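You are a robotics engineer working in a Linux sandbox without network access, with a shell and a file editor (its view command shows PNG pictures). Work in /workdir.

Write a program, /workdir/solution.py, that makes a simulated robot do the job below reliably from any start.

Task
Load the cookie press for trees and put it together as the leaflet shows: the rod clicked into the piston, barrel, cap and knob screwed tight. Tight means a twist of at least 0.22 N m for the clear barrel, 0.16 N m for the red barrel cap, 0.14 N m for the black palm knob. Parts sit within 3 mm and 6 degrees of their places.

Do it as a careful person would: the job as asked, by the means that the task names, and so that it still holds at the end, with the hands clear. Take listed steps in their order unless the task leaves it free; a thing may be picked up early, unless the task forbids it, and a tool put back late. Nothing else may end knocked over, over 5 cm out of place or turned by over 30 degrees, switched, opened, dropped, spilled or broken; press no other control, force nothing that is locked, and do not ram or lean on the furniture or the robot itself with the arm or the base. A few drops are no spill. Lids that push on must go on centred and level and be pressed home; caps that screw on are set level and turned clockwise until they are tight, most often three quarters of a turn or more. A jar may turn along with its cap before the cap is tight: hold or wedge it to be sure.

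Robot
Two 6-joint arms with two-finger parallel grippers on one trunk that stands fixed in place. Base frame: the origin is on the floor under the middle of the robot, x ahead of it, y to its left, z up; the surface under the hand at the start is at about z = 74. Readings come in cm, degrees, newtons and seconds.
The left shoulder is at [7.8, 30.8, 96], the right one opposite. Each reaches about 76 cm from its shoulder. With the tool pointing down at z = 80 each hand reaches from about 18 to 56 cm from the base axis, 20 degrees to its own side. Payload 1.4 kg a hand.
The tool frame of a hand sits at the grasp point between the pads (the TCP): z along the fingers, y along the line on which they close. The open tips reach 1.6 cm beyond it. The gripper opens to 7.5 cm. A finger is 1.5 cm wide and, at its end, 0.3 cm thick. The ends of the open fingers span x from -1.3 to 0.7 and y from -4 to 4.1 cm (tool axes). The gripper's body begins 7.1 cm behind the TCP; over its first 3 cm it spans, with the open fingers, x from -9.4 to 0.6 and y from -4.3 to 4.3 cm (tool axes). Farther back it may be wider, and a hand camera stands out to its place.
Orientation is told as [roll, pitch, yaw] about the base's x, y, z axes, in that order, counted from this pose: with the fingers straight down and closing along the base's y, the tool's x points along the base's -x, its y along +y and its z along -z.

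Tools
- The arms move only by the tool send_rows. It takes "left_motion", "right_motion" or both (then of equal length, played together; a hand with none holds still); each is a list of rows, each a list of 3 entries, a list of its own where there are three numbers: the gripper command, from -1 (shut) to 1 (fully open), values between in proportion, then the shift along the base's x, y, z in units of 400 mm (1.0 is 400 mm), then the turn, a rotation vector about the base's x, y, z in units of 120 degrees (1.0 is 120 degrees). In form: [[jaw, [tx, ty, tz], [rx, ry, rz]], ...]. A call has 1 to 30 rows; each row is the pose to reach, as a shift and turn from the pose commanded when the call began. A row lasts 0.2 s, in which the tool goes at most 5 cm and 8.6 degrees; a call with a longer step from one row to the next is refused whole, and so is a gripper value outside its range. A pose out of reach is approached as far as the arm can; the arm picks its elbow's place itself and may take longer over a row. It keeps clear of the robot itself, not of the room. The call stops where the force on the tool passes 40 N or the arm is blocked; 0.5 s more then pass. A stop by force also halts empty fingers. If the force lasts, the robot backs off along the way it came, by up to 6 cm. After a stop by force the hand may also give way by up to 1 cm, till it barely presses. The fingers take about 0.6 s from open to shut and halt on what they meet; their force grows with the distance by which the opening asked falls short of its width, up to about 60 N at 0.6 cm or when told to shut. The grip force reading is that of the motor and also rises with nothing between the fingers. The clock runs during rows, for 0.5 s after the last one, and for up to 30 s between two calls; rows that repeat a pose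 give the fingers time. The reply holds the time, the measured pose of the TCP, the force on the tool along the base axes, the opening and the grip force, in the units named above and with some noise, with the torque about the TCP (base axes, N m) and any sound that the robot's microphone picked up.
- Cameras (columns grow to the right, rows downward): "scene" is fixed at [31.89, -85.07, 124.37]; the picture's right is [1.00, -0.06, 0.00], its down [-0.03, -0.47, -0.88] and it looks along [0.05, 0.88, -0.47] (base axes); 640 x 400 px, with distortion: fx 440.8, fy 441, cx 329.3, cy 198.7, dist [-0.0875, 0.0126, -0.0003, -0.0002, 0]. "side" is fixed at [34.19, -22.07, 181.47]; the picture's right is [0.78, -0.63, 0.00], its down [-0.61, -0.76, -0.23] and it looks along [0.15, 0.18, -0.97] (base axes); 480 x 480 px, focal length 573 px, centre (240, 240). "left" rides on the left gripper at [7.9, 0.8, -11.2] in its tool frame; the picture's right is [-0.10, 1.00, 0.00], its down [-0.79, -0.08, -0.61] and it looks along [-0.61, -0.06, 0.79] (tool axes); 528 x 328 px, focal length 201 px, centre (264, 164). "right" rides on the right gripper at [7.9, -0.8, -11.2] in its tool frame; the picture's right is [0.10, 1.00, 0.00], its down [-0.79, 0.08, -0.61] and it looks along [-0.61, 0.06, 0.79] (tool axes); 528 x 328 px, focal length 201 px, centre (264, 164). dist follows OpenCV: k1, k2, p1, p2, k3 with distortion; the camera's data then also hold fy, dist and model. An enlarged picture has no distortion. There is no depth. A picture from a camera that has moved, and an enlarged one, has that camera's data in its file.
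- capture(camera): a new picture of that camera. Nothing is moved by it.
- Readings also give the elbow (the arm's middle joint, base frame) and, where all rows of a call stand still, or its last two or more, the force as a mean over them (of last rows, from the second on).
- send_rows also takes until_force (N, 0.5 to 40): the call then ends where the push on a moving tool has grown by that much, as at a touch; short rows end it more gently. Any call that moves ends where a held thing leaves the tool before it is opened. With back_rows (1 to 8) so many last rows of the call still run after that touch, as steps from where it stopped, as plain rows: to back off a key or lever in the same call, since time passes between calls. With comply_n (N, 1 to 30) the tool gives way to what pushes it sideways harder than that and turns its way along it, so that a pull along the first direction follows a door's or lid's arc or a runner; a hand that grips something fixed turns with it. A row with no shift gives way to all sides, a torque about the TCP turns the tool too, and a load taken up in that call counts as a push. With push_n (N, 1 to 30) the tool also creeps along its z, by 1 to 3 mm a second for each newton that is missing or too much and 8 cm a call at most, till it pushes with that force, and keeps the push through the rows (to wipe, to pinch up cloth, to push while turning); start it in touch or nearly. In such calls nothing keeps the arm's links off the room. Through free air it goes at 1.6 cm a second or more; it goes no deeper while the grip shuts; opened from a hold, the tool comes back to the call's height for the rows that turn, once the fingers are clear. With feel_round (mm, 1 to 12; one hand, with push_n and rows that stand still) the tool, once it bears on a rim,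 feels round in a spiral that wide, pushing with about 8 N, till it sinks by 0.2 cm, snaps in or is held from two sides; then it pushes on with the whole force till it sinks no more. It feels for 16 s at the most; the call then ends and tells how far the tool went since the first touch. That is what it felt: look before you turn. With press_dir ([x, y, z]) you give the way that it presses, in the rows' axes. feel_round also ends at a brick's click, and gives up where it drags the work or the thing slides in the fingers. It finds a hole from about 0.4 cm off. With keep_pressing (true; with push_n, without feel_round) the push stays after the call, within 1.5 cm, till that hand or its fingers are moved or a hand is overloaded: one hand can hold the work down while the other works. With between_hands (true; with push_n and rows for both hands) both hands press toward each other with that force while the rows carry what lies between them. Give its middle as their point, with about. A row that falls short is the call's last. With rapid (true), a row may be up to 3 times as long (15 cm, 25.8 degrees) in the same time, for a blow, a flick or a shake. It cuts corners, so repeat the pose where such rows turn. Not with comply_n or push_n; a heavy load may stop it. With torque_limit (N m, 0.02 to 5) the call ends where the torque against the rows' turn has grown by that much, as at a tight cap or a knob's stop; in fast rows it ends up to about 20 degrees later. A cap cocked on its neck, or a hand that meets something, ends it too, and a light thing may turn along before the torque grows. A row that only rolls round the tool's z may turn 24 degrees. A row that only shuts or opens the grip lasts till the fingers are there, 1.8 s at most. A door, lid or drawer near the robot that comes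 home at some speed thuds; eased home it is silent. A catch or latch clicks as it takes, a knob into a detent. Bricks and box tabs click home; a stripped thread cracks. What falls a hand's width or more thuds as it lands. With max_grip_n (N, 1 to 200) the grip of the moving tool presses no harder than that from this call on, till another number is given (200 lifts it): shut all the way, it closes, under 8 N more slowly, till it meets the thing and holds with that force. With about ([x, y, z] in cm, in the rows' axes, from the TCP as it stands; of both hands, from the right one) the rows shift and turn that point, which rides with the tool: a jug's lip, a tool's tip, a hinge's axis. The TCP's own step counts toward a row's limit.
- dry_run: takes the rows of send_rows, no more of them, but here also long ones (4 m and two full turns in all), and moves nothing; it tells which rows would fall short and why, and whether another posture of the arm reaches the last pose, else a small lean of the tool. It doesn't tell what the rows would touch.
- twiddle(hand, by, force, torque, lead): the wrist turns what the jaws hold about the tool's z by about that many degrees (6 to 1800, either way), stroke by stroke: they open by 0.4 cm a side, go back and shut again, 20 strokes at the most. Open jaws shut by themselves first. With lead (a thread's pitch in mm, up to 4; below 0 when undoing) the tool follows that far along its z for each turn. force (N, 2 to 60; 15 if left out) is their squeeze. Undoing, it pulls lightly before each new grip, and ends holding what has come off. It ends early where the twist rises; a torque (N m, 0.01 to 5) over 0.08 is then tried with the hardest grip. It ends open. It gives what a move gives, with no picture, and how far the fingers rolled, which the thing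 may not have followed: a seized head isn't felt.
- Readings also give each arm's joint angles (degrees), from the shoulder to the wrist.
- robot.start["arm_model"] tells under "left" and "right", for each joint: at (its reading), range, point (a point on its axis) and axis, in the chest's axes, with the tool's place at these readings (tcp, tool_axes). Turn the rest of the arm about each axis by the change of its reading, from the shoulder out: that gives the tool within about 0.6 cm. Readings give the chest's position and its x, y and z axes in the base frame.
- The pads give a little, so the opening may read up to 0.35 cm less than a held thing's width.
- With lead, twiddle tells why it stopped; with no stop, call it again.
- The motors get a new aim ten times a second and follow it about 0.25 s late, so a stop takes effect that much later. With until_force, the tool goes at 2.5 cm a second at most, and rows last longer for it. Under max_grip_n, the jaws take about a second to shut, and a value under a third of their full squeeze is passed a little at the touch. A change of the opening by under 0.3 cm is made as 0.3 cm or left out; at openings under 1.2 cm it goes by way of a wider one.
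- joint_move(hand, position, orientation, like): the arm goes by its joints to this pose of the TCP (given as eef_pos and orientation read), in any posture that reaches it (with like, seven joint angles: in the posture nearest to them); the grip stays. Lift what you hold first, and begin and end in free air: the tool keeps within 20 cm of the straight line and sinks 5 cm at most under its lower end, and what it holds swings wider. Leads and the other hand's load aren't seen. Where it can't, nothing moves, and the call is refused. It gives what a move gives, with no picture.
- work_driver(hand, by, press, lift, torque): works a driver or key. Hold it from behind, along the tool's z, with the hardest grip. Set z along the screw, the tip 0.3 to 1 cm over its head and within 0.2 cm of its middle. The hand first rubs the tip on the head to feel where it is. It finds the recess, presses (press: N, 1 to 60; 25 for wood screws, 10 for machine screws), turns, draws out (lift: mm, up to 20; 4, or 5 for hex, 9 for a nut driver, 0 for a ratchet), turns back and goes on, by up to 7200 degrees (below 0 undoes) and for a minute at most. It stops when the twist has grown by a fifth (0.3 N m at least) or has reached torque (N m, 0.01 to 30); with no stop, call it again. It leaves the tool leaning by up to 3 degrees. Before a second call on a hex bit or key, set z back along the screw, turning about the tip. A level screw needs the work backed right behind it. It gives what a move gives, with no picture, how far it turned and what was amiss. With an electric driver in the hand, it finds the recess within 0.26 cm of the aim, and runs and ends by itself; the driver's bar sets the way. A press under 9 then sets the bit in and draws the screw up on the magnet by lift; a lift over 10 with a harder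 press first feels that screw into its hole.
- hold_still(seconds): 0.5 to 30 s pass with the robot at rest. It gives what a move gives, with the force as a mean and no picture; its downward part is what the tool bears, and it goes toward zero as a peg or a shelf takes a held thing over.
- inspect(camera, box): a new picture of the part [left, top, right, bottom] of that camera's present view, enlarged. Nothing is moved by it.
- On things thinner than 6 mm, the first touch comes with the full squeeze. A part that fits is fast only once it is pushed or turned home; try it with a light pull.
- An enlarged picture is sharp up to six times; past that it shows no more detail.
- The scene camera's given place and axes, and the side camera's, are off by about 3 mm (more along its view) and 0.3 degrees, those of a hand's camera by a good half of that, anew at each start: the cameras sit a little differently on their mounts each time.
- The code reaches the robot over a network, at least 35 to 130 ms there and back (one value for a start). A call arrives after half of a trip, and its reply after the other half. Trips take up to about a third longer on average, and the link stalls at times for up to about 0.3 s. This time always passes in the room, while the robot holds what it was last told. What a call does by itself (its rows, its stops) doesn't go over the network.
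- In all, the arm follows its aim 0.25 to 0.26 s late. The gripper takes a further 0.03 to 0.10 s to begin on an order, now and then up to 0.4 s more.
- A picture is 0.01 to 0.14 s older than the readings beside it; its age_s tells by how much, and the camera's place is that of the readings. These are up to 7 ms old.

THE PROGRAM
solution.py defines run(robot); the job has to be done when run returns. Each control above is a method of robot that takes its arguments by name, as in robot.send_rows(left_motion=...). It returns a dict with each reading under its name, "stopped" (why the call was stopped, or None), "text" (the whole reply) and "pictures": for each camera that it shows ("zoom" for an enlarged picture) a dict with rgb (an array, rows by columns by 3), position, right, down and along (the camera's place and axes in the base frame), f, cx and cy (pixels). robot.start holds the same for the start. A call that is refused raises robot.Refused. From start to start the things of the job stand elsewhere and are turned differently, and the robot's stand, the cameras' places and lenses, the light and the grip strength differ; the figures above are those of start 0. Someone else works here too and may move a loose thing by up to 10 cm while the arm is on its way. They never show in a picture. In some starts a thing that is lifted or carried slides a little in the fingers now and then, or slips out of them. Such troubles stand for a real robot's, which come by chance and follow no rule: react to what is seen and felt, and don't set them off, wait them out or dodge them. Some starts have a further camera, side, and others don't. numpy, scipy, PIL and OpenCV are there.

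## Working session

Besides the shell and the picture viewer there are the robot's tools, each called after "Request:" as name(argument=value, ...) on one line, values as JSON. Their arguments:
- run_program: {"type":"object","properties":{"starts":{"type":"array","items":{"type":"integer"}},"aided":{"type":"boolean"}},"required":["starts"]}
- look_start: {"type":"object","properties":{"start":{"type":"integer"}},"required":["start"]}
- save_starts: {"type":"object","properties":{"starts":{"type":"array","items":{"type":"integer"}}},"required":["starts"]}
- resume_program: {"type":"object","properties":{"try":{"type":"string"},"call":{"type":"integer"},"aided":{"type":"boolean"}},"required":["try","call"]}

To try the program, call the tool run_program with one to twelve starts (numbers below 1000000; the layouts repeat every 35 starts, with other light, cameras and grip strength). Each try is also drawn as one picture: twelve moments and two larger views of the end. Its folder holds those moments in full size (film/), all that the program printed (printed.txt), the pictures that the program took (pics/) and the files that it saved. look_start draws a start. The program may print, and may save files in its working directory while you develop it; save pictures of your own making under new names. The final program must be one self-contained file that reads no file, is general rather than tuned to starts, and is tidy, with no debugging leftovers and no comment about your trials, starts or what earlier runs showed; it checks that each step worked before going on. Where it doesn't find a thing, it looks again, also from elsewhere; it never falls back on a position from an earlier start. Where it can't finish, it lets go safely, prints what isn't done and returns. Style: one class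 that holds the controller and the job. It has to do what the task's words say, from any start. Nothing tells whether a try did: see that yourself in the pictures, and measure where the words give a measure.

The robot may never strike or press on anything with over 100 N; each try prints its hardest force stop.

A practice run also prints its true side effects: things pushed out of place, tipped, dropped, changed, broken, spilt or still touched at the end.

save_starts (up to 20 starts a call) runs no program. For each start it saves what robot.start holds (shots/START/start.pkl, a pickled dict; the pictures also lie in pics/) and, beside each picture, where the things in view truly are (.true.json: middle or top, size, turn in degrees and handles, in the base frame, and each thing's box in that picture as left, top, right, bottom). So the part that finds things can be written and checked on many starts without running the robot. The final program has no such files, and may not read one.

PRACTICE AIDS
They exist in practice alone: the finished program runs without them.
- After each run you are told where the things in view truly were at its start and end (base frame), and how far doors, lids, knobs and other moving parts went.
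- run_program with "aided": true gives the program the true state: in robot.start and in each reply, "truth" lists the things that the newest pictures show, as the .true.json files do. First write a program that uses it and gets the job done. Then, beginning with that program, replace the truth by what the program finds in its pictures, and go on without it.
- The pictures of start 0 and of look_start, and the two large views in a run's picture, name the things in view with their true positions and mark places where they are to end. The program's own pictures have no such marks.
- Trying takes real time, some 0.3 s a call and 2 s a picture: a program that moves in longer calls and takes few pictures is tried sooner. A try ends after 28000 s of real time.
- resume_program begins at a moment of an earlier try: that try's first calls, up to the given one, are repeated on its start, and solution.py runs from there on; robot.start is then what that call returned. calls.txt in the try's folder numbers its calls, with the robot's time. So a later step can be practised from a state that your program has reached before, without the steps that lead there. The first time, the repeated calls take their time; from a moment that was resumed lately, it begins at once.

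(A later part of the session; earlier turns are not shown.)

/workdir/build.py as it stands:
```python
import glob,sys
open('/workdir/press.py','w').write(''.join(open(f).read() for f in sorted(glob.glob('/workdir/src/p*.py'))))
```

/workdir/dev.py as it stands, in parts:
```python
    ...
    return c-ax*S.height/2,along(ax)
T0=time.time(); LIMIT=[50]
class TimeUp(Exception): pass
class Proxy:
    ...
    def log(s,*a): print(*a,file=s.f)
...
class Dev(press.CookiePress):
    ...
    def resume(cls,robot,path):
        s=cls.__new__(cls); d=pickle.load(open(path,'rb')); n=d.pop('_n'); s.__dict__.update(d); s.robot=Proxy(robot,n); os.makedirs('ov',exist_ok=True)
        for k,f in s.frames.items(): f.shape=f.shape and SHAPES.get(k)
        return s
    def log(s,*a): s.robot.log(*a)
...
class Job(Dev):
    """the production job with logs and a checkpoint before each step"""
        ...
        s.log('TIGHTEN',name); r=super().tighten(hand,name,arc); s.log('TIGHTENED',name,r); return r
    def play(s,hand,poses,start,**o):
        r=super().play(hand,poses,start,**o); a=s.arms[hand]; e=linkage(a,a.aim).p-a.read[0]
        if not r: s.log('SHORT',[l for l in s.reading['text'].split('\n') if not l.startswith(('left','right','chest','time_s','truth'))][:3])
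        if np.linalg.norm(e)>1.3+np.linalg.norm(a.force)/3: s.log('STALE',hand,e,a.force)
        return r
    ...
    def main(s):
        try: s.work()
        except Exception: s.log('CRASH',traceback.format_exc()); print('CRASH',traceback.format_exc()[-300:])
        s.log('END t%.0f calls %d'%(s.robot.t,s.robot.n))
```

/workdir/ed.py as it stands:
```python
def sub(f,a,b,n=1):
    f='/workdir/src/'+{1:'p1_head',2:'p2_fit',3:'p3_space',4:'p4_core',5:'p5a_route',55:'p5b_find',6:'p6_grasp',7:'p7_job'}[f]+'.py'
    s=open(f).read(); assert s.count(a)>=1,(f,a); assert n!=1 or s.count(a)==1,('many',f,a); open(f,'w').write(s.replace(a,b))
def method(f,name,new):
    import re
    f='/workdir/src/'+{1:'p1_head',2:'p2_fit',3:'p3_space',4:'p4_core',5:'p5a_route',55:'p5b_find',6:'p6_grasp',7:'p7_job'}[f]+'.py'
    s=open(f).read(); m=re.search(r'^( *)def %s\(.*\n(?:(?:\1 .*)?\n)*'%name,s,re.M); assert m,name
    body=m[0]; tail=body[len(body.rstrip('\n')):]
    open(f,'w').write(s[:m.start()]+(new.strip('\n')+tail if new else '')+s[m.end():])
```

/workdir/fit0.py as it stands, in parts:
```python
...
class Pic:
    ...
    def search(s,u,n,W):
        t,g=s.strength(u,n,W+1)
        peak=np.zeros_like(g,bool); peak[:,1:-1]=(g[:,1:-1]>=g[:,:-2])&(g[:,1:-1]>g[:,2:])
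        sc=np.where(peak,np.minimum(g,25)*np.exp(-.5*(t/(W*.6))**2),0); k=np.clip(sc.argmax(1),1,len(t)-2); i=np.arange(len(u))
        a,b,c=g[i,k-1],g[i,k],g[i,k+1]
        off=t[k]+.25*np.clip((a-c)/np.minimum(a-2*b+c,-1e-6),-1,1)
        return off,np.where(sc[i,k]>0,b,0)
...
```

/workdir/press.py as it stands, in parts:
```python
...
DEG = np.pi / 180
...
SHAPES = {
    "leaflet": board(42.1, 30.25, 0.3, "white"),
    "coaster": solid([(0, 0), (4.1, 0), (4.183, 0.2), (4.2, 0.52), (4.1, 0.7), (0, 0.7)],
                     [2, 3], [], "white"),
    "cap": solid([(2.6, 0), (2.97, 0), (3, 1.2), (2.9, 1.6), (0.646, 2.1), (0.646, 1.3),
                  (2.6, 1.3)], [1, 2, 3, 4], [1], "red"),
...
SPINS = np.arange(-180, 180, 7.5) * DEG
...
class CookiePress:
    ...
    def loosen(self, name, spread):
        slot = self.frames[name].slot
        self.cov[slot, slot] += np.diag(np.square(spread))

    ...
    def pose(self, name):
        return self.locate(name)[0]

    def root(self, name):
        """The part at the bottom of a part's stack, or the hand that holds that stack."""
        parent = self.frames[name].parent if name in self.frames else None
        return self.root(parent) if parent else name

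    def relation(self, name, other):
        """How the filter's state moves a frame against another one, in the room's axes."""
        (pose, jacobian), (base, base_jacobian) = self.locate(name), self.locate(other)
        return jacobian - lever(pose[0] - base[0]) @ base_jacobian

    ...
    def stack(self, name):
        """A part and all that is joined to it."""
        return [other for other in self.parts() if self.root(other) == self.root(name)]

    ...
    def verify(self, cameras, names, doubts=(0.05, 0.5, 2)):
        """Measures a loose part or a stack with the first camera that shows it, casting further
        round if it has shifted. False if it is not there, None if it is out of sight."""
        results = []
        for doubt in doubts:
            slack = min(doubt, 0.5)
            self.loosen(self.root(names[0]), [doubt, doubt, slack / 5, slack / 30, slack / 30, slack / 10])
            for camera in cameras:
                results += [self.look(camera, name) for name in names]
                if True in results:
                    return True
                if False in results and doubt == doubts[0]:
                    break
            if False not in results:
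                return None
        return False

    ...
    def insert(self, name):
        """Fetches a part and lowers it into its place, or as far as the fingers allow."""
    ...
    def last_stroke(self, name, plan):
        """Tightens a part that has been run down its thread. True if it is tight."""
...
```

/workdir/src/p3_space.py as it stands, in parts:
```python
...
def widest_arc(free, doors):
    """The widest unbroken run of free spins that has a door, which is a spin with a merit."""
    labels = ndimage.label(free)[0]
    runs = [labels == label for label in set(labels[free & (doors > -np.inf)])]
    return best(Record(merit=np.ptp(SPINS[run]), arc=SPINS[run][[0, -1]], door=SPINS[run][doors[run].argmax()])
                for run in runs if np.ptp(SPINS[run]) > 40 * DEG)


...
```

```bash
cd /workdir; cat > e42.py <<'EOF'
from ed import *
sub(4,'''    def relation(self, name, other):''','''    def bottom(self, name):
        """The part at the bottom of a part's stack."""
        parent = self.frames[name].parent
        return self.bottom(parent) if parent in SHAPES else name

    def relation(self, name, other):''')
sub(55,"self.loosen(self.root(names[0]), [doubt","self.loosen(self.bottom(names[0]), [doubt")
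s=open('dev.py').read()
s=s.replace("""    def play(s,hand""","""    def last_stroke(s,name,plan):
        s.log('LAST',name,plan.hand,'arc',plan.arc/DEG,'last',plan.last/DEG,'hoist',plan.hoist,'helper spin %.0f'%(plan.steadying[1]/DEG)); return super().last_stroke(name,plan)
    def play(s,hand""")
open('dev.py','w').write(s)
EOF
python e42.py; python build.py; ls *.py | tr '\n' ' '; cat solution.py; grep -l resume *.py; grep CHECKPOINT runs/032_start9/log.txt; ls runs | tail -12
```

```text
a1.py a2.py a3.py b1.py build.py c1.py c2.py c3.py cal0.py d1.py d2.py dev.py dev0.py e40.py e41.py e42.py ed.py ex.py fit0.py g0.py job.py k1.py kin0.py mont.py off.py press.py prof0.py prof1.py prof2.py solution.py sv.py t1.py t10.py t11.py t12.py t13.py t14.py t2.py t3.py t4.py t5.py t6.py t7.py t8.py t9.py import sys; sys.path.insert(0,'/workdir')
from dev import *
def run(robot):
    Job(robot).main()
dev.py
t2.py
t6.py
t7.py
CHECKPOINT 0 call 0
CHECKPOINT 1 call 30
CHECKPOINT 2 call 51
CHECKPOINT 3 call 95
CHECKPOINT 4 call 241
CHECKPOINT 5 call 273
CHECKPOINT 6 call 307
CHECKPOINT 7 call 341
CHECKPOINT 8 call 564
CHECKPOINT 9 call 598
CHECKPOINT 10 call 782
030_start8
030_start9
031_start0
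032_start13
032_start16
032_start21
032_start24
032_start29
032_start3
032_start7
032_start9
033_start24
```

```bash
cd /workdir; cat > res.py <<'EOF'
import sys
run,k,until=sys.argv[1:4]; extra=sys.argv[4] if len(sys.argv)>4 else ''
open('/workdir/solution.py','w').write('''import sys; sys.path.insert(0,'/workdir')
from dev import *
def run(robot):
    s=Job.resume(robot,'/workdir/runs/%s/ck_%s.pkl'); s.until=%s
    for k,v in dict(unproven={},random=np.random.default_rng(0),variety=0,site=s.pose('ring')[0] if 'ring' in s.frames else None).items(): s.__dict__.setdefault(k,v)
    %s
    s.main()
'''%(run,k,until,extra))
import re
print(re.search(r'CHECKPOINT %s call \d+'%k,open('/workdir/runs/%s/log.txt'%run).read())[0])
EOF
python res.py 032_start9 3 4
```

```text
CHECKPOINT 3 call 95
```

Request:
resume_program(try="032_start9", call=95, aided=true)

```text
start 9: the program ran to its end; ended at 328 s after 157 calls; force stops 0; side effects: none; picture: runs/034_start9/film.png
truly, at the start (base frame, cm): foot ring middle [35.1, 4.6, 75.3], turned -171.0 degrees; green tree disc middle [44.0, 21.0, 76.3], turned -90.0 degrees; dough log middle [70.0, 20.9, 77.8], turned -11.0 degrees; white piston middle [38.4, -10.1, 75.1], turned 49.0 degrees; orange stop collar middle [52.3, -22.9, 75.2], turned 105.0 degrees; clear barrel middle [56.0, -4.7, 76.6], turned -80.0 degrees; steel rod middle [60.0, -22.0, 80.1], turned -90.0 degrees; red barrel cap middle [60.2, -35.8, 75.0], turned -54.0 degrees; black palm knob middle [42.9, -52.1, 75.4], turned 81.0 degrees; pink heart disc middle [44.0, 12.5, 76.3], turned -90.0 degrees; yellow star disc middle [44.0, 29.5, 76.3], turned -90.0 degrees; white coaster middle [59.0, 25.0, 74.3], turned -90.0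 degrees
truly, at the end (base frame, cm): foot ring middle [34.8, 2.4, 75.3], turned 151.0 degrees; green tree disc middle [34.8, 2.5, 75.3], turned -159.0 degrees; dough log middle [70.0, 20.9, 77.8], turned -11.0 degrees; white piston middle [38.4, -10.1, 75.1], turned 49.0 degrees; orange stop collar middle [52.3, -22.9, 75.2], turned 105.0 degrees; clear barrel middle [34.8, 2.4, 80.5], turned 170.0 degrees; steel rod middle [60.0, -22.0, 80.1], turned -90.0 degrees; red barrel cap middle [60.2, -35.8, 75.0], turned -54.0 degrees; black palm knob middle [42.9, -52.1, 75.4], turned 81.0 degrees; yellow star disc middle [44.0, 29.5, 76.3], turned -90.0 degrees; pink heart disc middle [44.0, 12.5, 76.3], turned -90.0 degrees
The cookie press is ready.
```

```bash
cd /workdir; n=$(grep -n "^LAST" runs/034_start9/log.txt | head -1 | cut -d: -f1); grep -E "YAWS" runs/034_start9/log.txt | cut -c1-150; ./lg runs/034_start9 $n 175 | grep -v "^  @" | head -70
```

```text
  YAWS barrel y-142.0 z76.1 xy[35.1, 2.1]| ring y-170.0 z74.0 xy[35.1, 2.1]| est h 2.13
  YAWS barrel y-13.0 z76.0 xy[35.1, 2.3]| ring y-172.0 z74.0 xy[35.1, 2.3]| est h 1.97
  YAWS barrel y115.0 z75.8 xy[35.1, 2.3]| ring y-173.0 z74.0 xy[35.1, 2.3]| est h 1.79
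  YAWS barrel y-118.0 z75.7 xy[35.0, 2.4]| ring y-173.0 z74.0 xy[35.1, 2.3]| est h 1.65
  YAWS barrel y10.0 z75.6 xy[35.0, 2.3]| ring y-175.0 z74.0 xy[34.9, 2.4]| est h 1.52
  YAWS barrel y-177.0 z75.5 xy[34.8, 2.7]| ring y155.0 z74.0 xy[34.8, 2.7]| est h 1.47
LAST barrel left arc [-112.5  120. ] last [ 60. 120.] hoist [0. 0. 9.] helper spin -112
REGRIP barrel left 120
#196 t262 send l n3 j-1.00 d[ 1.17 -0.5   2.65]  p [35.02, 2.83, 84.84] F [-1.4, 1.6, 0.0] T [0.01, -0.03, -0.01] w 5.04 g 49.8  
#197 t263 send l n2 j0.88 d[0. 0. 0.]  p [34.96, 2.71, 84.85] F [-0.3, 1.2, -0.7] T [-0.02, 0.01, 0.0] w 7.06 g 0.0  
#199 t269 send l n23 j0.88 d[-0.32  0.33  0.08]  p [34.54, 2.96, 84.6] F [0.3, 0.4, -0.8] T [-0.05, 0.0, -0.03] w 7.06 g 0.1  
#200 t271 send l n7 j0.88 d[-0.1  -0.12 -0.13]  p [34.63, 3.04, 84.54] F [3.9, -3.0, -1.0] T [0.02, -0.05, -0.04] w 7.06 g 0.0  
#203 t273 send l n2 j0.88 d[0.15 0.04 0.21]  p [34.69, 3.1, 84.63] F [3.1, -3.7, -0.4] T [0.05, 0.04, 0.04] w 7.06 g 0.1  
#204 t274 send l n2 j0.88 d[ 0.03 -0.2   0.13]  p [34.66, 2.93, 84.84] F [1.1, -0.6, -1.2] T [0.02, 0.01, 0.02] w 7.06 g 0.1  
#205 t275 send l n2 j-1.00 d[0. 0. 0.] {'max_grip_n': 60} p [34.66, 2.95, 84.91] F [0.0, -0.3, 0.1] T [-0.01, -0.01, 0.02] w 5.02 g 50.1  
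  YAWS barrel y-177.0 z75.5 xy[34.8, 2.7]| ring y155.0 z74.0 xy[34.8, 2.7]| est h 1.47
#206 t277 send l n7 j-1.00 d[-0.01  0.04  9.02]  p [34.46, 3.07, 93.27] F [0.5, -0.4, -2.8] T [-0.03, 0.0, 0.0] w 5.02 g 50.1  
#211 t279 send r n2 j1.00 d[0. 0. 0.]  p [26.03, -38.0, 105.62] F [-0.6, 0.0, -0.8] T [0.01, -0.01, 0.03] w 7.49 g 0.1  
#212 t283 send r n16 j1.00 d[ 10.3   36.7  -19.83]  p [36.27, -1.33, 85.94] F [0.1, -0.5, -0.3] T [-0.01, -0.01, 0.02] w 7.49 g 0.0  
#215 t285 send r n4 j1.00 d[-0.78  1.86 -1.03]  p [35.63, 0.48, 84.77] F [1.8, -1.1, -1.0] T [-0.05, -0.01, 0.02] w 7.49 g 0.1  
#218 t287 send r n4 j1.00 d[-1.09  2.08 -0.74]  p [34.42, 2.43, 83.68] F [2.3, -0.6, 0.7] T [-0.02, -0.05, 0.01] w 7.49 g 0.0  
#219 t288 send r n2 j1.00 d[0.1  0.17 0.33]  p [34.43, 2.62, 84.21] F [-2.3, -1.1, 1.1] T [0.0, -0.01, 0.05] w 7.49 g 0.1  
#220 t289 send r n2 j1.00 d[ 0.08 -0.02 -0.21]  p [34.6, 2.71, 84.17] F [-0.7, -0.4, 0.5] T [-0.05, 0.0, -0.03] w 7.49 g 0.1  
#221 t290 send r n2 j1.00 d[-0.09 -0.11 -0.17]  p [34.6, 2.63, 84.07] F [0.9, 0.0, 0.2] T [0.04, 0.01, 0.01] w 7.49 g 0.0  
#222 t292 send r n2 j-1.00 d[0. 0. 0.] {'max_grip_n': 60} p [34.56, 2.63, 84.04] F [-1.2, -1.3, 0.5] T [-0.02, -0.02, 0.0] w 5.9 g 49.7  
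TIGHTEN barrel
#223 t293 send l n4 j-1.00 d[-0.23  0.22 -0.67]  p [34.39, 3.09, 93.31] F [-4.6, 4.2, -1.8] T [-0.12, -0.08, 0.2] w 5.02 g 49.5  
#224 t295 send l n3 j-1.00 d[-0.04  0.09 -0.05]  p [34.46, 3.11, 93.31] F [-1.4, 1.3, -1.4] T [-0.02, 0.06, 0.3] w 5.02 g 49.9  
#225 t296 send l n3 j-1.00 d[ 0.07  0.02 -0.  ]  p [34.57, 3.02, 93.27] F [-5.2, 3.8, -2.4] T [-0.05, -0.06, 0.61] w 5.02 g 49.3  
#226 t297 send l n3 j-1.00 d[ 0.11 -0.09 -0.04]  p [34.69, 3.02, 93.28] F [-1.4, 0.7, -1.6] T [0.11, 0.06, 0.61] w 5.02 g 50.8  
TIGHTENED barrel True
#227 t299 send l n3 j-1.00 d[ 0.14 -0.02 -0.01]  p [34.74, 3.04, 93.29] F [-0.1, -0.1, -0.4] T [-0.03, -0.03, 0.11] w 5.02 g 49.9  
#228 t300 send r n2 j-1.00 d[ 0.23 -0.03 -0.03]  p [34.74, 2.58, 83.94] F [-4.5, -1.6, 0.7] T [0.14, 0.0, -0.03] w 5.86 g 47.7  
#229 t301 send r n2 j1.00 d[0. 0. 0.]  p [34.74, 2.54, 84.02] F [-1.1, -0.2, -0.1] T [0.0, -0.03, 0.02] w 7.44 g 0.0  
#230 t303 send r n5 j1.00 d[ 2.81 -5.81  2.67]  p [37.5, -3.25, 86.78] F [-5.2, 1.1, 1.9] T [0.07, -0.01, -0.05] w 7.44 g 0.1  
#231 t306 send r n16 j1.00 d[-11.33 -34.62  18.88]  p [26.36, -38.09, 105.61] F [-0.4, 0.3, -0.1] T [0.02, 0.02, -0.02] w 7.44 g 0.0  
#232 t308 send l n2 j-1.00 d[-0.21 -0.2  -0.03]  p [34.44, 3.1, 92.66] F [-2.0, 1.9, -1.6] T [0.02, 0.05, -0.02] w 5.02 g 49.4  
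#233 t309 send l n5 j-1.00 d[ 0.09 -0.28 -6.99]  p [34.53, 2.76, 86.16] F [2.8, -1.7, 0.1] T [0.01, 0.01, 0.03] w 5.02 g 50.0  
#236 t312 send l n6 j-1.00 d[ 0.18  0.17 -1.49]  p [34.63, 2.85, 84.94] F [0.6, -1.2, 1.1] T [0.09, 0.08, -0.01] w 5.02 g 49.7  
#237 t313 send l n3 j-1.00 d[-0.06 -0.06 -0.34]  p [34.62, 2.83, 84.93] F [0.6, -0.5, 3.4] T [0.15, 0.12, 0.01] w 5.02 g 49.9  
#238 t314 send l n2 j-1.00 d[-0.08  0.16  0.51]  p [34.66, 2.89, 84.96] F [2.5, -2.5, -0.8] T [0.01, 0.06, 0.02] w 5.02 g 49.6  
#239 t315 send l n2 j0.87 d[0. 0. 0.]  p [34.61, 2.85, 84.94] F [0.1, 0.9, 0.2] T [-0.02, 0.0, 0.02] w 7.01 g 0.1  
#240 t316 send l n2 j0.88 d[0. 0. 0.]  p [34.61, 2.85, 84.94] F [-0.1, 0.2, 0.5] T [-0.02, -0.03, 0.02] w 7.01 g 0.1  
#242 t318 send l n5 j0.88 d[ 0.25  0.15 -0.13]  p [34.9, 2.95, 84.91] F [-1.5, 1.4, -0.6] T [-0.03, 0.01, 0.02] w 7.01 g 0.1  
#243 t320 send l n4 j0.88 d[-0.01  0.03  4.53]  p [34.92, 2.97, 89.03] F [-0.1, 0.9, -1.0] T [-0.02, 0.0, 0.01] w 7.01 g 0.0  
CHECKPOINT 4 call 247
STEP 4 clear the hands t320 wall 10
#248 t322 send l n2 j0.88 d[ 0.03 -0.1  -0.33]  p [35.0, 2.94, 89.08] F [0.3, -0.1, 0.1] T [0.02, 0.02, 0.04] w 7.01 g 0.1  
#249 t323 send l n2 j1.00 d[0. 0. 0.]  p [34.98, 2.92, 89.03] F [0.1, 0.1, 0.3] T [0.04, 0.05, -0.02] w 7.49 g 0.0  
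#250 t324 send l n2 j1.00 d[-0.    0.    0.54]  p [34.91, 2.99, 89.31] F [3.1, -1.8, -0.5] T [0.0, -0.05, 0.01] w 7.49 g 0.0  
#251 t326 send r n2 j1.00 d[0. 0. 0.]  p [26.32, -38.05, 105.63] F [-0.5, -0.5, 0.1] T [0.0, 0.0, 0.02] w 7.44 g 0.0  
#252 t328 send l n11 j1.00 d[-8.71 34.77 16.76]  p [26.3, 37.86, 106.26] F [-0.7, -0.5, -0.7] T [0.02, 0.01, 0.01] w 7.49 g 0.0  
END t328 calls 252
```

View /workdir/runs/034_start9/film.png

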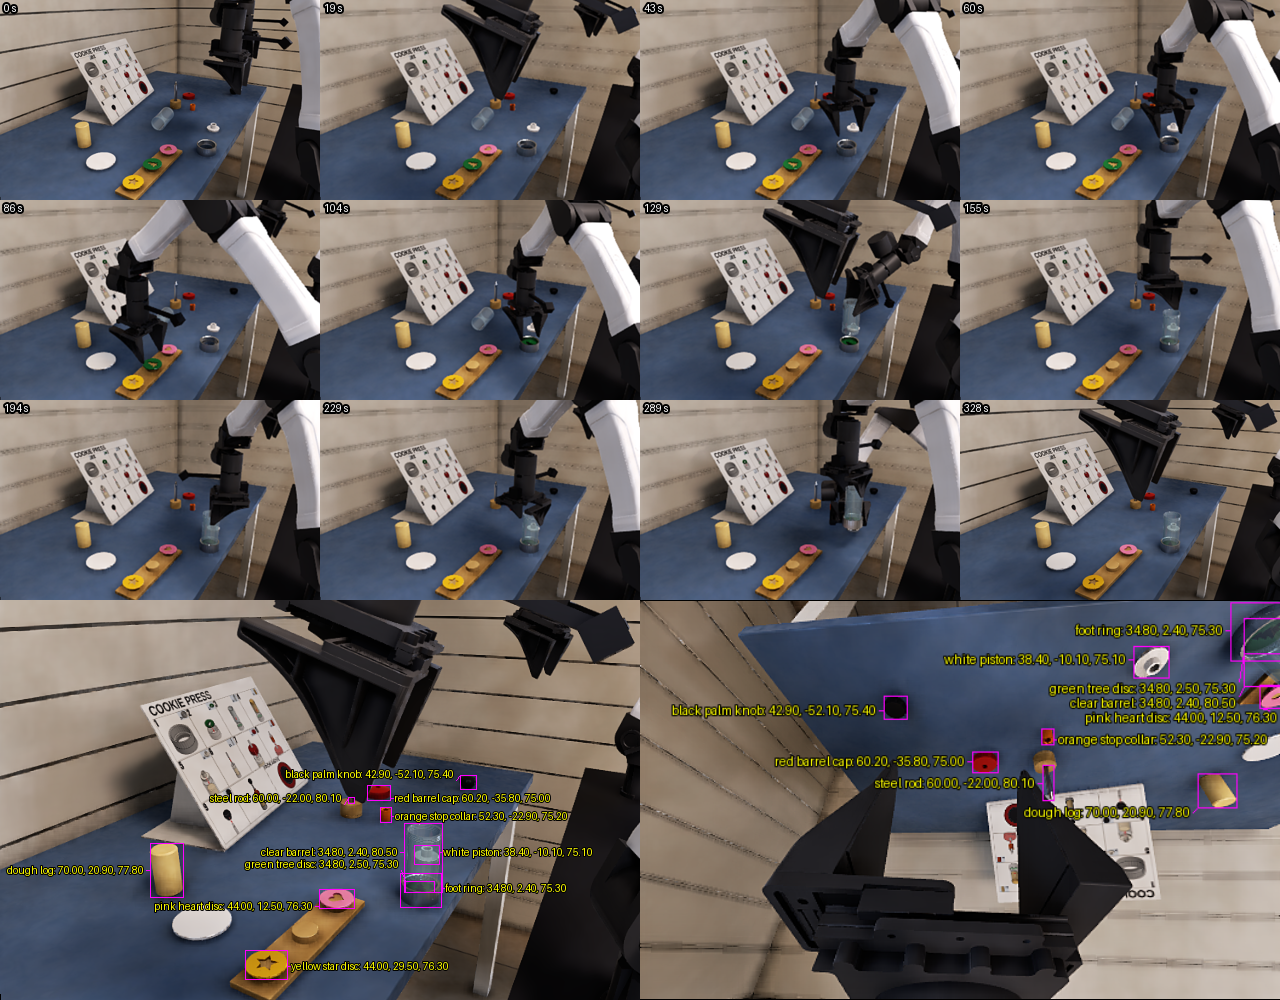

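```bash
cd /workdir; python - <<'EOF'
from ed import *
sub(3,"np.ptp(SPINS[run]) > 40 * DEG","np.ptp(SPINS[run]) > 35 * DEG")
EOF
python build.py; cp job.py solution.py; sed -i 's/LIMIT=\[50\]/LIMIT=[65]/' dev.py
```

```text
(no output)
```

Request:
run_program(starts=[3,7,24,29,15,17,19,20], aided=true)

```text
start 3: the program ran to its end; ended at 264 s after 236 calls; force stops 0; side effects: none; picture: runs/035_start3/film.png
truly, at the start (base frame, cm): foot ring middle [60.2, -13.3, 75.3], turned 75.0 degrees; green tree disc middle [39.3, 40.4, 76.3], turned -88.0 degrees; dough log middle [44.6, 35.1, 76.6], turned 61.0 degrees; white piston middle [51.7, 13.9, 75.1], turned -17.0 degrees; orange stop collar middle [50.3, -13.9, 75.2], turned -33.0 degrees; clear barrel middle [30.8, 39.7, 76.6], turned -46.0 degrees; steel rod middle [55.0, -2.0, 80.1], turned -90.0 degrees; red barrel cap middle [46.5, -35.0, 75.0], turned -44.0 degrees; black palm knob middle [39.8, 10.2, 75.4], turned 120.0 degrees; yellow star disc middle [39.0, 49.5, 76.3], turned -90.0 degrees; pink heart disc middle [34.3, 30.1, 74.7], turned -107.0 degrees; white coaster middle [53.5, 37.9, 74.3], turned -84.0 degrees
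truly, at the end (base frame, cm): foot ring middle [32.0, -3.5, 75.3], turned 155.0 degrees; green tree disc middle [32.2, -3.4, 76.0], turned 152.0 degrees; dough log middle [44.6, 35.1, 76.6], turned 61.0 degrees; white piston middle [51.7, 13.9, 75.1], turned -17.0 degrees; orange stop collar middle [50.3, -13.9, 75.2], turned -33.0 degrees; clear barrel middle [30.8, 39.7, 76.6], turned -46.0 degrees; steel rod middle [55.0, -2.0, 80.1], turned -90.0 degrees; red barrel cap middle [46.5, -35.0, 75.0], turned -44.0 degrees; black palm knob middle [39.8, 10.2, 75.4], turned 120.0 degrees; pink heart disc middle [34.3, 30.1, 74.7], turned -107.0 degrees; yellow star disc middle [39.0, 49.5, 76.3], turned -90.0 degrees; white coaster middle [53.5, 37.9, 74.3], turned -84.0 degrees
Trouble with 'stand the foot ring up': the ring is not where it was
Trouble with 'lay the tree disc into the ring': the disc does not sit in its place
Trouble with 'lay the tree disc into the ring': the right hand shut to 6.01 cm instead of 5.0
Trouble with 'lay the tree disc into the ring': the right hand shut to 6.2 cm instead of 5.0
Trouble with 'lay the tree disc into the ring': the right hand shut to 5.97 cm instead of 5.0
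Trouble with 'lay the tree disc into the ring': the left hand shut to 5.97 cm instead of 5.0
Trouble with 'lay the tree disc into the ring': the right hand shut to 5.93 cm instead of 5.0
Trouble with 'lay the tree disc into the ring': the left hand shut to 5.93 cm instead of 5.0
Trouble with 'lay the tree disc into the ring': the left hand shut to 5.93 cm instead of 5.0
Not done: lay the tree disc into the ring; screw the barrel tight; load the dough; put the piston in; click the rod into the piston; screw the cap tight; slide the collar on; screw the knob tight

start 7: the program ran to its end; ended at 1001 s after 781 calls; force stops 0; side effects: none; picture: runs/035_start7/film.png
truly, at the start (base frame, cm): foot ring middle [32.4, -3.1, 75.3], turned -176.0 degrees; green tree disc middle [39.4, 35.6, 76.3], turned -88.0 degrees; dough log middle [66.4, 17.6, 77.8], turned 92.0 degrees; white piston middle [55.9, 14.6, 75.1], turned 139.0 degrees; orange stop collar middle [45.7, -11.2, 75.2], turned -46.0 degrees; clear barrel middle [35.3, 9.3, 76.6], turned 90.0 degrees; steel rod middle [55.0, -7.0, 80.1], turned -90.0 degrees; red barrel cap middle [53.8, 0.1, 75.0], turned 90.0 degrees; black palm knob middle [46.9, -27.9, 75.4], turned 167.0 degrees; yellow star disc middle [39.0, 44.5, 76.3], turned -90.0 degrees; pink heart disc middle [39.0, 27.5, 76.3], turned -90.0 degrees; white coaster middle [54.0, 40.0, 74.3], turned -90.0 degrees
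truly, at the end (base frame, cm): foot ring middle [30.9, -5.9, 75.3], turned 129.0 degrees; green tree disc middle [30.9, -5.8, 75.3], turned 150.0 degrees; dough log middle [30.9, -5.7, 79.3], turned 23.0 degrees; white piston middle [30.9, -5.9, 84.2], turned 72.0 degrees; orange stop collar middle [30.9, -5.9, 87.6], turned -30.0 degrees; clear barrel middle [30.9, -5.9, 80.5], turned 178.0 degrees; steel rod middle [30.9, -5.9, 89.4], turned -91.0 degrees; red barrel cap middle [30.9, -5.9, 85.4], turned -178.0 degrees; black palm knob middle [30.9, -5.9, 95.2], turned -152.0 degrees; yellow star disc middle [39.0, 44.5, 76.3], turned -90.0 degrees; pink heart disc middle [39.0, 27.5, 76.3], turned -90.0 degrees; white coaster middle [54.0, 40.0, 74.3], turned -90.0 degrees
The cookie press is ready.

start 24: the program ran to its end; ended at 1197 s after 802 calls; force stops 0; side effects: none; picture: runs/035_start24/film.png
truly, at the start (base frame, cm): foot ring middle [31.8, -9.8, 75.3], turned 78.0 degrees; green tree disc middle [29.0, 25.5, 76.3], turned -90.0 degrees; dough log middle [51.9, 1.7, 77.8], turned -115.0 degrees; white piston middle [30.4, 7.7, 75.1], turned -3.0 degrees; orange stop collar middle [19.5, -22.2, 75.2], turned -90.0 degrees; clear barrel middle [22.3, -4.1, 76.6], turned -109.0 degrees; steel rod middle [45.0, -17.0, 80.1], turned -90.0 degrees; red barrel cap middle [31.6, -24.1, 75.0], turned -51.0 degrees; black palm knob middle [44.4, 4.0, 75.4], turned -169.0 degrees; yellow star disc middle [29.0, 34.5, 76.3], turned -90.0 degrees; white coaster middle [44.0, 30.0, 74.3], turned -90.0 degrees; pink heart disc middle [29.0, 17.5, 76.3], turned -90.0 degrees; leaflet middle [73.6, -6.2, 87.3], turned -88.0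 degrees
truly, at the end (base frame, cm): foot ring middle [32.4, -5.7, 75.3], turned 21.0 degrees; green tree disc middle [32.5, -5.6, 75.3], turned -139.0 degrees; dough log middle [32.3, -5.7, 79.3], turned -152.0 degrees; white piston middle [32.4, -5.6, 84.2], turned -12.0 degrees; orange stop collar middle [19.5, -22.2, 75.2], turned -90.0 degrees; clear barrel middle [32.4, -5.7, 80.5], turned -179.0 degrees; steel rod middle [32.4, -5.6, 89.4], turned -85.0 degrees; red barrel cap middle [32.4, -5.7, 85.4], turned 81.0 degrees; black palm knob middle [44.4, 4.0, 75.4], turned -169.0 degrees; yellow star disc middle [29.0, 34.5, 76.3], turned -90.0 degrees; pink heart disc middle [29.0, 17.5, 76.3], turned -90.0 degrees; white coaster middle [44.0, 30.0, 74.3], turned -90.0 degrees
Trouble with 'screw the barrel tight': the barrel is the wrong way up
Trouble with 'slide the collar on': the collar is nowhere to be seen
Trouble with 'slide the collar on': the collar is nowhere to be seen
Trouble with 'slide the collar on': the collar is nowhere to be seen
Trouble with 'slide the collar on': the collar is nowhere to be seen
Trouble with 'slide the collar on': the collar is nowhere to be seen
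Trouble with 'slide the collar on': no hand can take the collar
Trouble with 'slide the collar on': no hand can take the collar
Trouble with 'slide the collar on': no hand can take the collar
Not done: slide the collar on; screw the knob tight

start 29: the program ran to its end; ended at 989 s after 757 calls; force stops 0; side effects: none; picture: runs/035_start29/film.png
truly, at the start (base frame, cm): foot ring middle [46.3, -0.7, 75.3], turned 20.0 degrees; green tree disc middle [34.0, 21.0, 76.3], turned -90.0 degrees; dough log middle [49.5, 11.9, 77.8], turned 78.0 degrees; white piston middle [49.3, -26.8, 75.1], turned 81.0 degrees; orange stop collar middle [31.9, -28.5, 75.2], turned -35.0 degrees; clear barrel middle [37.8, -5.7, 76.6], turned 86.0 degrees; steel rod middle [50.0, -22.0, 80.1], turned -90.0 degrees; red barrel cap middle [26.0, -47.4, 75.0], turned -155.0 degrees; black palm knob middle [35.3, -40.9, 75.4], turned -167.0 degrees; yellow star disc middle [34.0, 29.5, 76.3], turned -90.0 degrees; white coaster middle [49.0, 25.0, 74.3], turned -90.0 degrees; pink heart disc middle [34.0, 12.5, 76.3], turned -90.0 degrees
truly, at the end (base frame, cm): foot ring middle [29.3, 0.4, 75.3], turned 59.0 degrees; green tree disc middle [29.3, 0.4, 75.3], turned 173.0 degrees; dough log middle [29.5, 0.3, 79.3], turned 23.0 degrees; white piston middle [29.3, 0.3, 84.2], turned -147.0 degrees; orange stop collar middle [29.3, 0.3, 87.6], turned 4.0 degrees; clear barrel middle [29.3, 0.4, 80.5], turned -172.0 degrees; steel rod middle [29.3, 0.3, 89.4], turned -66.0 degrees; red barrel cap middle [29.3, 0.4, 85.4], turned 172.0 degrees; black palm knob middle [29.3, 0.3, 95.2], turned -91.0 degrees; yellow star disc middle [34.0,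 29.5, 76.3], turned -90.0 degrees; pink heart disc middle [34.0, 12.5, 76.3], turned -90.0 degrees; white coaster middle [49.0, 25.0, 74.3], turned -90.0 degrees
Trouble with 'screw the barrel tight': the right arm finds no free way
The cookie press is ready.

start 15: the program ran to its end; ended at 981 s after 775 calls; force stops 0; side effects: none; picture: runs/035_start15/film.png
truly, at the start (base frame, cm): foot ring middle [51.3, -4.4, 75.3], turned 176.0 degrees; green tree disc middle [28.6, 21.4, 76.3], turned -88.0 degrees; dough log middle [56.9, 9.3, 77.8], turned 40.0 degrees; white piston middle [39.8, 10.6, 75.1], turned 100.0 degrees; orange stop collar middle [36.9, -32.2, 75.2], turned 62.0 degrees; clear barrel middle [35.7, -9.2, 76.6], turned -119.0 degrees; steel rod middle [45.0, -22.0, 80.1], turned -90.0 degrees; red barrel cap middle [38.7, -23.6, 75.0], turned -29.0 degrees; black palm knob middle [24.0, -3.9, 75.4], turned 177.0 degrees; pink heart disc middle [29.0, 12.5, 76.3], turned -90.0 degrees; yellow star disc middle [29.0, 29.5, 76.3], turned -90.0 degrees; white coaster middle [44.0, 25.0, 74.3], turned -90.0 degrees; leaflet middle [72.0, -8.1, 87.3], turned -92.0 degrees
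truly, at the end (base frame, cm): foot ring middle [29.4, 3.6, 75.3], turned 159.0 degrees; green tree disc middle [29.3, 3.6, 75.3], turned -158.0 degrees; dough log middle [29.3, 3.8, 79.3], turned -10.0 degrees; white piston middle [29.4, 3.6, 84.2], turned 69.0 degrees; orange stop collar middle [29.3, 3.6, 87.6], turned 122.0 degrees; clear barrel middle [29.4, 3.6, 80.5], turned 87.0 degrees; steel rod middle [29.4, 3.6, 89.4], turned -54.0 degrees; red barrel cap middle [29.4, 3.6, 85.4], turned 118.0 degrees; black palm knob middle [29.4, 3.6, 95.2], turned -132.0 degrees; yellow star disc middle [29.0, 29.5, 76.3], turned -90.0 degrees; white coaster middle [44.0, 25.0, 74.3], turned -90.0 degrees; pink heart disc middle [29.0, 12.5, 76.3], turned -90.0 degrees
Trouble with 'screw the barrel tight': the barrel is the wrong way up
The cookie press is ready.

start 17: the program ran to its end; ended at 899 s after 691 calls; force stops 0; side effects: none; picture: runs/035_start17/film.png
truly, at the start (base frame, cm): foot ring middle [32.1, -25.9, 75.3], turned 93.0 degrees; green tree disc middle [34.0, 31.0, 76.3], turned -90.0 degrees; dough log middle [44.2, 19.8, 77.8], turned 131.0 degrees; white piston middle [38.5, 4.9, 75.1], turned -62.0 degrees; orange stop collar middle [41.7, -12.0, 75.2], turned 115.0 degrees; clear barrel middle [59.4, 30.2, 76.6], turned 117.0 degrees; steel rod middle [50.0, -12.0, 80.1], turned -90.0 degrees; red barrel cap middle [27.5, 5.4, 75.0], turned 48.0 degrees; black palm knob middle [33.6, -9.5, 75.4], turned -134.0 degrees; pink heart disc middle [34.0, 22.5, 76.3], turned -90.0 degrees; yellow star disc middle [34.0, 39.5, 76.3], turned -90.0 degrees; white coaster middle [49.0, 35.0, 74.3], turned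 -90.0 degrees
truly, at the end (base frame, cm): foot ring middle [28.8, -5.0, 75.3], turned 108.0 degrees; green tree disc middle [28.8, -5.1, 75.3], turned 157.0 degrees; dough log middle [28.8, -4.9, 79.3], turned 70.0 degrees; white piston middle [28.8, -5.0, 84.2], turned -153.0 degrees; orange stop collar middle [28.8, -5.0, 87.6], turned 140.0 degrees; clear barrel middle [28.8, -5.0, 80.5], turned 43.0 degrees; steel rod middle [28.8, -5.0, 89.4], turned -71.0 degrees; red barrel cap middle [28.8, -5.0, 85.4], turned -169.0 degrees; black palm knob middle [28.8, -5.0, 95.2], turned -69.0 degrees; yellow star disc middle [34.0, 39.5, 76.3], turned -90.0 degrees; pink heart disc middle [34.0, 22.5, 76.3], turned -90.0 degrees; white coaster middle [49.0, 35.0, 74.3], turned -90.0 degrees
The cookie press is ready.

start 19: the program ran to its end; ended at 1144 s after 849 calls; force stops 0; side effects: none; picture: runs/035_start19/film.png
truly, at the start (base frame, cm): foot ring middle [41.9, 1.2, 75.3], turned 75.0 degrees; green tree disc middle [29.0, 36.0, 76.3], turned -90.0 degrees; dough log middle [32.7, 16.9, 77.8], turned -164.0 degrees; white piston middle [21.5, -1.2, 75.1], turned -137.0 degrees; orange stop collar middle [55.2, -5.9, 75.2], turned 140.0 degrees; clear barrel middle [50.5, 16.7, 76.6], turned 30.0 degrees; steel rod middle [45.0, -7.0, 80.1], turned -90.0 degrees; red barrel cap middle [22.5, -23.3, 75.0], turned 130.0 degrees; black palm knob middle [35.1, -17.2, 75.4], turned 34.0 degrees; pink heart disc middle [29.0, 27.5, 76.3], turned -90.0 degrees; white coaster middle [44.0, 40.0, 74.3], turned -90.0 degrees; yellow star disc middle [29.0, 44.5, 76.3], turned -90.0 degrees
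truly, at the end (base frame, cm): foot ring middle [31.2, 4.1, 75.3], turned -58.0 degrees; green tree disc middle [31.2, 4.2, 75.3], turned 143.0 degrees; dough log middle [31.2, 4.3, 79.3], turned 152.0 degrees; white piston middle [31.3, 4.1, 84.2], turned 169.0 degrees; orange stop collar middle [31.3, 4.1, 87.6], turned 179.0 degrees; clear barrel middle [31.2, 4.1, 80.5], turned 49.0 degrees; steel rod middle [31.3, 4.1, 89.4], turned -85.0 degrees; red barrel cap middle [31.2, 4.1, 85.4], turned -16.0 degrees; black palm knob middle [31.3, 4.1, 95.2], turned 56.0 degrees; yellow star disc middle [29.0, 44.5, 76.3], turned -90.0 degrees; pink heart disc middle [29.0, 27.5, 76.3], turned -90.0 degrees; white coaster middle [44.0, 40.0, 74.3], turned -90.0 degrees
Trouble with 'put the piston in': the piston is nowhere to be seen
The cookie press is ready.

start 20: the program ran to its end; ended at 1113 s after 813 calls; force stops 0; side effects: none; picture: runs/035_start20/film.png
truly, at the start (base frame, cm): foot ring middle [59.5, 11.5, 75.3], turned 35.0 degrees; green tree disc middle [34.0, 36.0, 76.3], turned -90.0 degrees; dough log middle [26.4, 39.1, 77.8], turned -76.0 degrees; white piston middle [48.4, 30.0, 75.1], turned 76.0 degrees; orange stop collar middle [37.6, -30.2, 75.2], turned -103.0 degrees; clear barrel middle [44.9, 15.8, 76.6], turned -166.0 degrees; steel rod middle [50.0, -7.0, 80.1], turned -90.0 degrees; red barrel cap middle [40.1, 6.3, 75.0], turned -118.0 degrees; black palm knob middle [44.6, -16.0, 75.4], turned 128.0 degrees; yellow star disc middle [34.0, 44.5, 76.3], turned -90.0 degrees; pink heart disc middle [34.0, 27.5, 76.3], turned -90.0 degrees; white coaster middle [49.0, 40.0, 74.3], turned -90.0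 degrees
truly, at the end (base frame, cm): foot ring middle [31.3, 0.0, 75.3], turned -74.0 degrees; green tree disc middle [31.4, 0.0, 75.3], turned 126.0 degrees; dough log middle [31.4, -0.1, 79.3], turned 153.0 degrees; white piston middle [31.2, -0.1, 84.2], turned 9.0 degrees; orange stop collar middle [31.3, -0.1, 87.6], turned -49.0 degrees; clear barrel middle [31.3, 0.0, 80.5], turned 49.0 degrees; steel rod middle [31.2, -0.1, 89.4], turned -80.0 degrees; red barrel cap middle [31.3, 0.0, 85.4], turned 144.0 degrees; black palm knob middle [31.3, -0.1, 95.2], turned 169.0 degrees; yellow star disc middle [34.0, 44.5, 76.3], turned -90.0 degrees; pink heart disc middle [34.0, 27.5, 76.3], turned -90.0 degrees; white coaster middle [49.0, 40.0, 74.3], turned -90.0 degrees
Trouble with 'screw the barrel tight': the barrel is the wrong way up
The cookie press is ready.
```

```bash
cd /workdir; ./ev 035 "" 200 9; for k in 7 29 15 17 19 20 24; do echo "-- $k"; awk '/^TIGHTEN /{f=1; printf "%s:", $2} /^TIGHTENED/{f=0; printf " %s | ", $3} f&&/send/{match($0,/T \[[^]]*\]/); split(substr($0,RSTART+3,RLENGTH-4),a,", "); printf " %s", a[3]}' runs/035_start$k/log.txt; echo; done
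```

```text
== 035_start15
STALE left [-2.15  2.13 -3.12] [-0.6  0.4  6.8]
ENDS h 1.45 barrel c[29.64  2.49 80.5 ] tilt 1.0 true [29.9, 2.6, 80.5] tilt 179 yaw 119.0
TROUBLE the barrel is the wrong way up | mind_ends:1920 < mind_ends:106 < set_on_thread:1928 < screw_on:1964
STALE left [-2.3   2.36 -3.47] [ 1.5 -1.5  4.2]
ENDS h 2.04 barrel c[28.72  3.34 81.16] tilt 0.9 true [29.2, 3.3, 81.2] tilt 2 yaw 138.0
ENDS h 2.08 barrel c[28.88  3.   81.17] tilt 0.6 true [29.4, 3.2, 81.1] tilt 0 yaw 138.0
ENDS h 1.97 barrel c[29.02  3.02 81.08] tilt 0.4 true [29.2, 3.4, 81.0] tilt 0 yaw -93.0
END t981 calls 775
== 035_start17
STALE left [-1.89  2.97 -4.12] [-0.1 -0.4  7.8]
ENDS h 2.01 barrel c[28.98 -3.05 81.09] tilt 1.0 true [29.5, -3.3, 81.1] tilt 1 yaw 107.0
ENDS h 2.03 barrel c[29.06 -3.1  81.11] tilt 0.2 true [29.5, -3.5, 81.1] tilt 0 yaw 107.0
ENDS h 1.96 barrel c[28.87 -3.37 81.04] tilt 0.2 true [29.3, -3.6, 81.0] tilt 0 yaw -132.0
END t899 calls 691
== 035_start19
STALE left [-2.24  2.21 -3.54] [ 0.8 -1.8  3.9]
ENDS h 1.88 barrel c[29.96  2.61 80.98] tilt 0.4 true [30.1, 2.8, 81.2] tilt 2 yaw 120.0
ENDS h 2.08 barrel c[30.02  2.18 81.24] tilt 0.5 true [30.1, 2.6, 81.1] tilt 0 yaw 120.0
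ENDS h 1.91 barrel c[29.96  2.37 81.07] tilt 0.4 true [30.1, 2.8, 81.0] tilt 0 yaw -120.0
TROUBLE the piston is nowhere to be seen | find:1369 < in_place:1690 < drop_in:1698
SHORT []
STALE left [-1.44  1.64 -2.27] [-1.4  0.9  3.8]
END t1144 calls 849
== 035_start20
STALE left [-1.66  1.7  -3.33] [ 1.  -1.2  3.2]
ENDS h 1.56 barrel c[29.03 -0.53 80.64] tilt 0.5 true [29.4, -0.2, 80.5] tilt 179 yaw 119.0
TROUBLE the barrel is the wrong way up | mind_ends:1920 < mind_ends:106 < set_on_thread:1928 < screw_on:1964
STALE left [-0.96  1.05 -1.84] [-0.4  1.1  2.1]
STALE left [-1.17  1.35 -2.3 ] [0.  0.3 4.5]
STALE left [-1.3   1.84 -2.82] [0.4 0.  3.5]
STALE left [-1.23  1.8  -2.79] [0.3 0.4 4.4]
STALE left [-1.12  1.71 -2.34] [ 0.9 -0.5  2.9]
STALE left [-1.99  2.88 -4.01] [0.4 0.5 5.7]
== 035_start24
FORGET star lose
STALE right [-1.85 -1.27 -2.74] [1.1 0.1 3.5]
ENDS h 1.54 barrel c[33.99 -6.2  80.58] tilt 0.2 true [33.8, -6.0, 80.5] tilt 179 yaw -104.0
TROUBLE the barrel is the wrong way up | mind_ends:1920 < mind_ends:106 < set_on_thread:1928 < screw_on:1964
STALE right [-2.36 -1.74 -3.11] [0.3 1.3 6.4]
ENDS h 1.99 barrel c[33.32 -6.79 81.03] tilt 0.6 true [33.3, -6.6, 81.1] tilt 1 yaw -114.0
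ENDS h 2.02 barrel c[33.38 -6.73 81.06] tilt 0.5 true [33.4, -6.4, 81.1] tilt 0 yaw -114.0
ENDS h 1.93 barrel c[33.43 -6.71 80.97] tilt 0.4 true [33.4, -6.5, 81.0] tilt 0 yaw 6.0
TROUBLE the collar is nowhere to be seen | find:1369 < in_place:1690 < drop_in:1698
== 035_start29
FORGET disc lose
STALE right [-1.6 -2.  -3.9] [1.2 0.6 5.7]
ENDS h 2.03 barrel c[29.26  1.29 81.07] tilt 1.2 true [29.7, 1.4, 81.2] tilt 1 yaw -97.0
ENDS h 2.11 barrel c[29.38  1.48 81.14] tilt 0.2 true [29.9, 1.6, 81.1] tilt 0 yaw -97.0
ENDS h 2.03 barrel c[29.68  0.99 81.05] tilt 0.3 true [30.1, 0.8, 81.0] tilt 0 yaw 22.0
TROUBLE the right arm finds no free way | route:1200 < travel:1205 < steady:1850 < last_stroke:1898 < last_stroke:112 < screw_on:1977
END t989 calls 757
== 035_start3
FORGET ring lose
TROUBLE the ring is not where it was | check:1436 < take:1475 < take:95 < fetch:1591 < fetch:119 < place_ring:2004
FORGET disc lose
TROUBLE the disc does not sit in its place | confirm_seat:1716 < drop_in:1705
TROUBLE the right hand shut to 6.01 cm instead of 5.0 | clasp:1452 < take:1480 < take:95 < fetch:1591 < fetch:119 < insert:1665 < drop_in:1699
TROUBLE the right hand shut to 6.2 cm instead of 5.0 | clasp:1452 < take:1480 < take:95 < fetch:1591 < fetch:119 < insert:1665 < drop_in:1699
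TROUBLE the right hand shut to 5.97 cm instead of 5.0 | clasp:1452 < take:1480 < take:95 < fetch:1591 < fetch:119 < insert:1665 < drop_in:1699
TROUBLE the left hand shut to 5.97 cm instead of 5.0 | clasp:1452 < take:1480 < take:95 < fetch:1591 < fetch:119 < insert:1665 < drop_in:1699
TROUBLE the right hand shut to 5.93 cm instead of 5.0 | clasp:1452 < take:1480 < take:95 < fetch:1591 < fetch:119 < insert:1665 < drop_in:1699
== 035_start7
FORGET barrel lose
STALE left [-2.29  2.95 -4.08] [1.  0.1 6. ]
ENDS h 2.02 barrel c[31.96 -6.06 81.09] tilt 0.3 true [31.6, -6.0, 81.1] tilt 1 yaw -116.0
ENDS h 2.09 barrel c[32.1  -6.07 81.17] tilt 0.3 true [31.8, -5.7, 81.1] tilt 1 yaw -116.0
ENDS h 1.99 barrel c[32.26 -5.96 81.08] tilt 0.3 true [31.9, -6.0, 81.0] tilt 0 yaw 11.0
STALE right [-3.48 -3.21 -3.63] [ 0.5 -0.3 11.7]
STALE right [-4.67 -4.47 -4.86] [-0.1 -0.2 20.1]
STALE right [-4.7  -4.44 -4.89] [ 0.5  1.1 19.3]
END t1000 calls 781
-- 7
barrel: 0.22 0.28 0.59 0.76 True | cap: 0.22 0.25 0.36 0.24 0.57 True | knob: 0.07 0.08 0.12 0.12 0.11 0.12 0.2 0.21 0.24 True | 
-- 29
barrel: 0.03 0.15 0.34 0.31 0.51 True | cap: 0.16 0.23 0.24 0.23 0.37 0.48 True | knob: -0.03 0.04 0.07 0.08 0.17 0.13 0.15 0.16 0.23 True | 
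-- 15
barrel: 0.36 0.42 0.57 True | cap: 0.28 0.23 0.23 0.64 True | knob: 0.06 0.05 0.1 0.13 0.21 0.26 True | 
-- 17
barrel: 0.15 0.4 0.43 0.54 True | cap: 0.2 0.29 0.27 0.27 0.41 True | knob: 0.0 0.06 0.05 0.13 0.24 0.21 True | 
-- 19
barrel: 0.34 0.35 0.46 True | cap: 0.2 0.19 0.3 0.26 0.28 0.48 True | knob: 0.06 0.08 0.14 0.11 0.19 0.17 0.22 True | 
-- 20
barrel: 0.06 0.1 0.02 0.06 0.15 0.23 0.48 0.48 True | cap: 0.18 0.28 0.26 0.23 0.63 True | knob: 0.03 0.12 0.12 0.22 0.2 True | 
-- 24
barrel: 0.27 0.32 0.42 0.56 True | cap: 0.19 0.18 0.25 0.38 0.4 True | 
```

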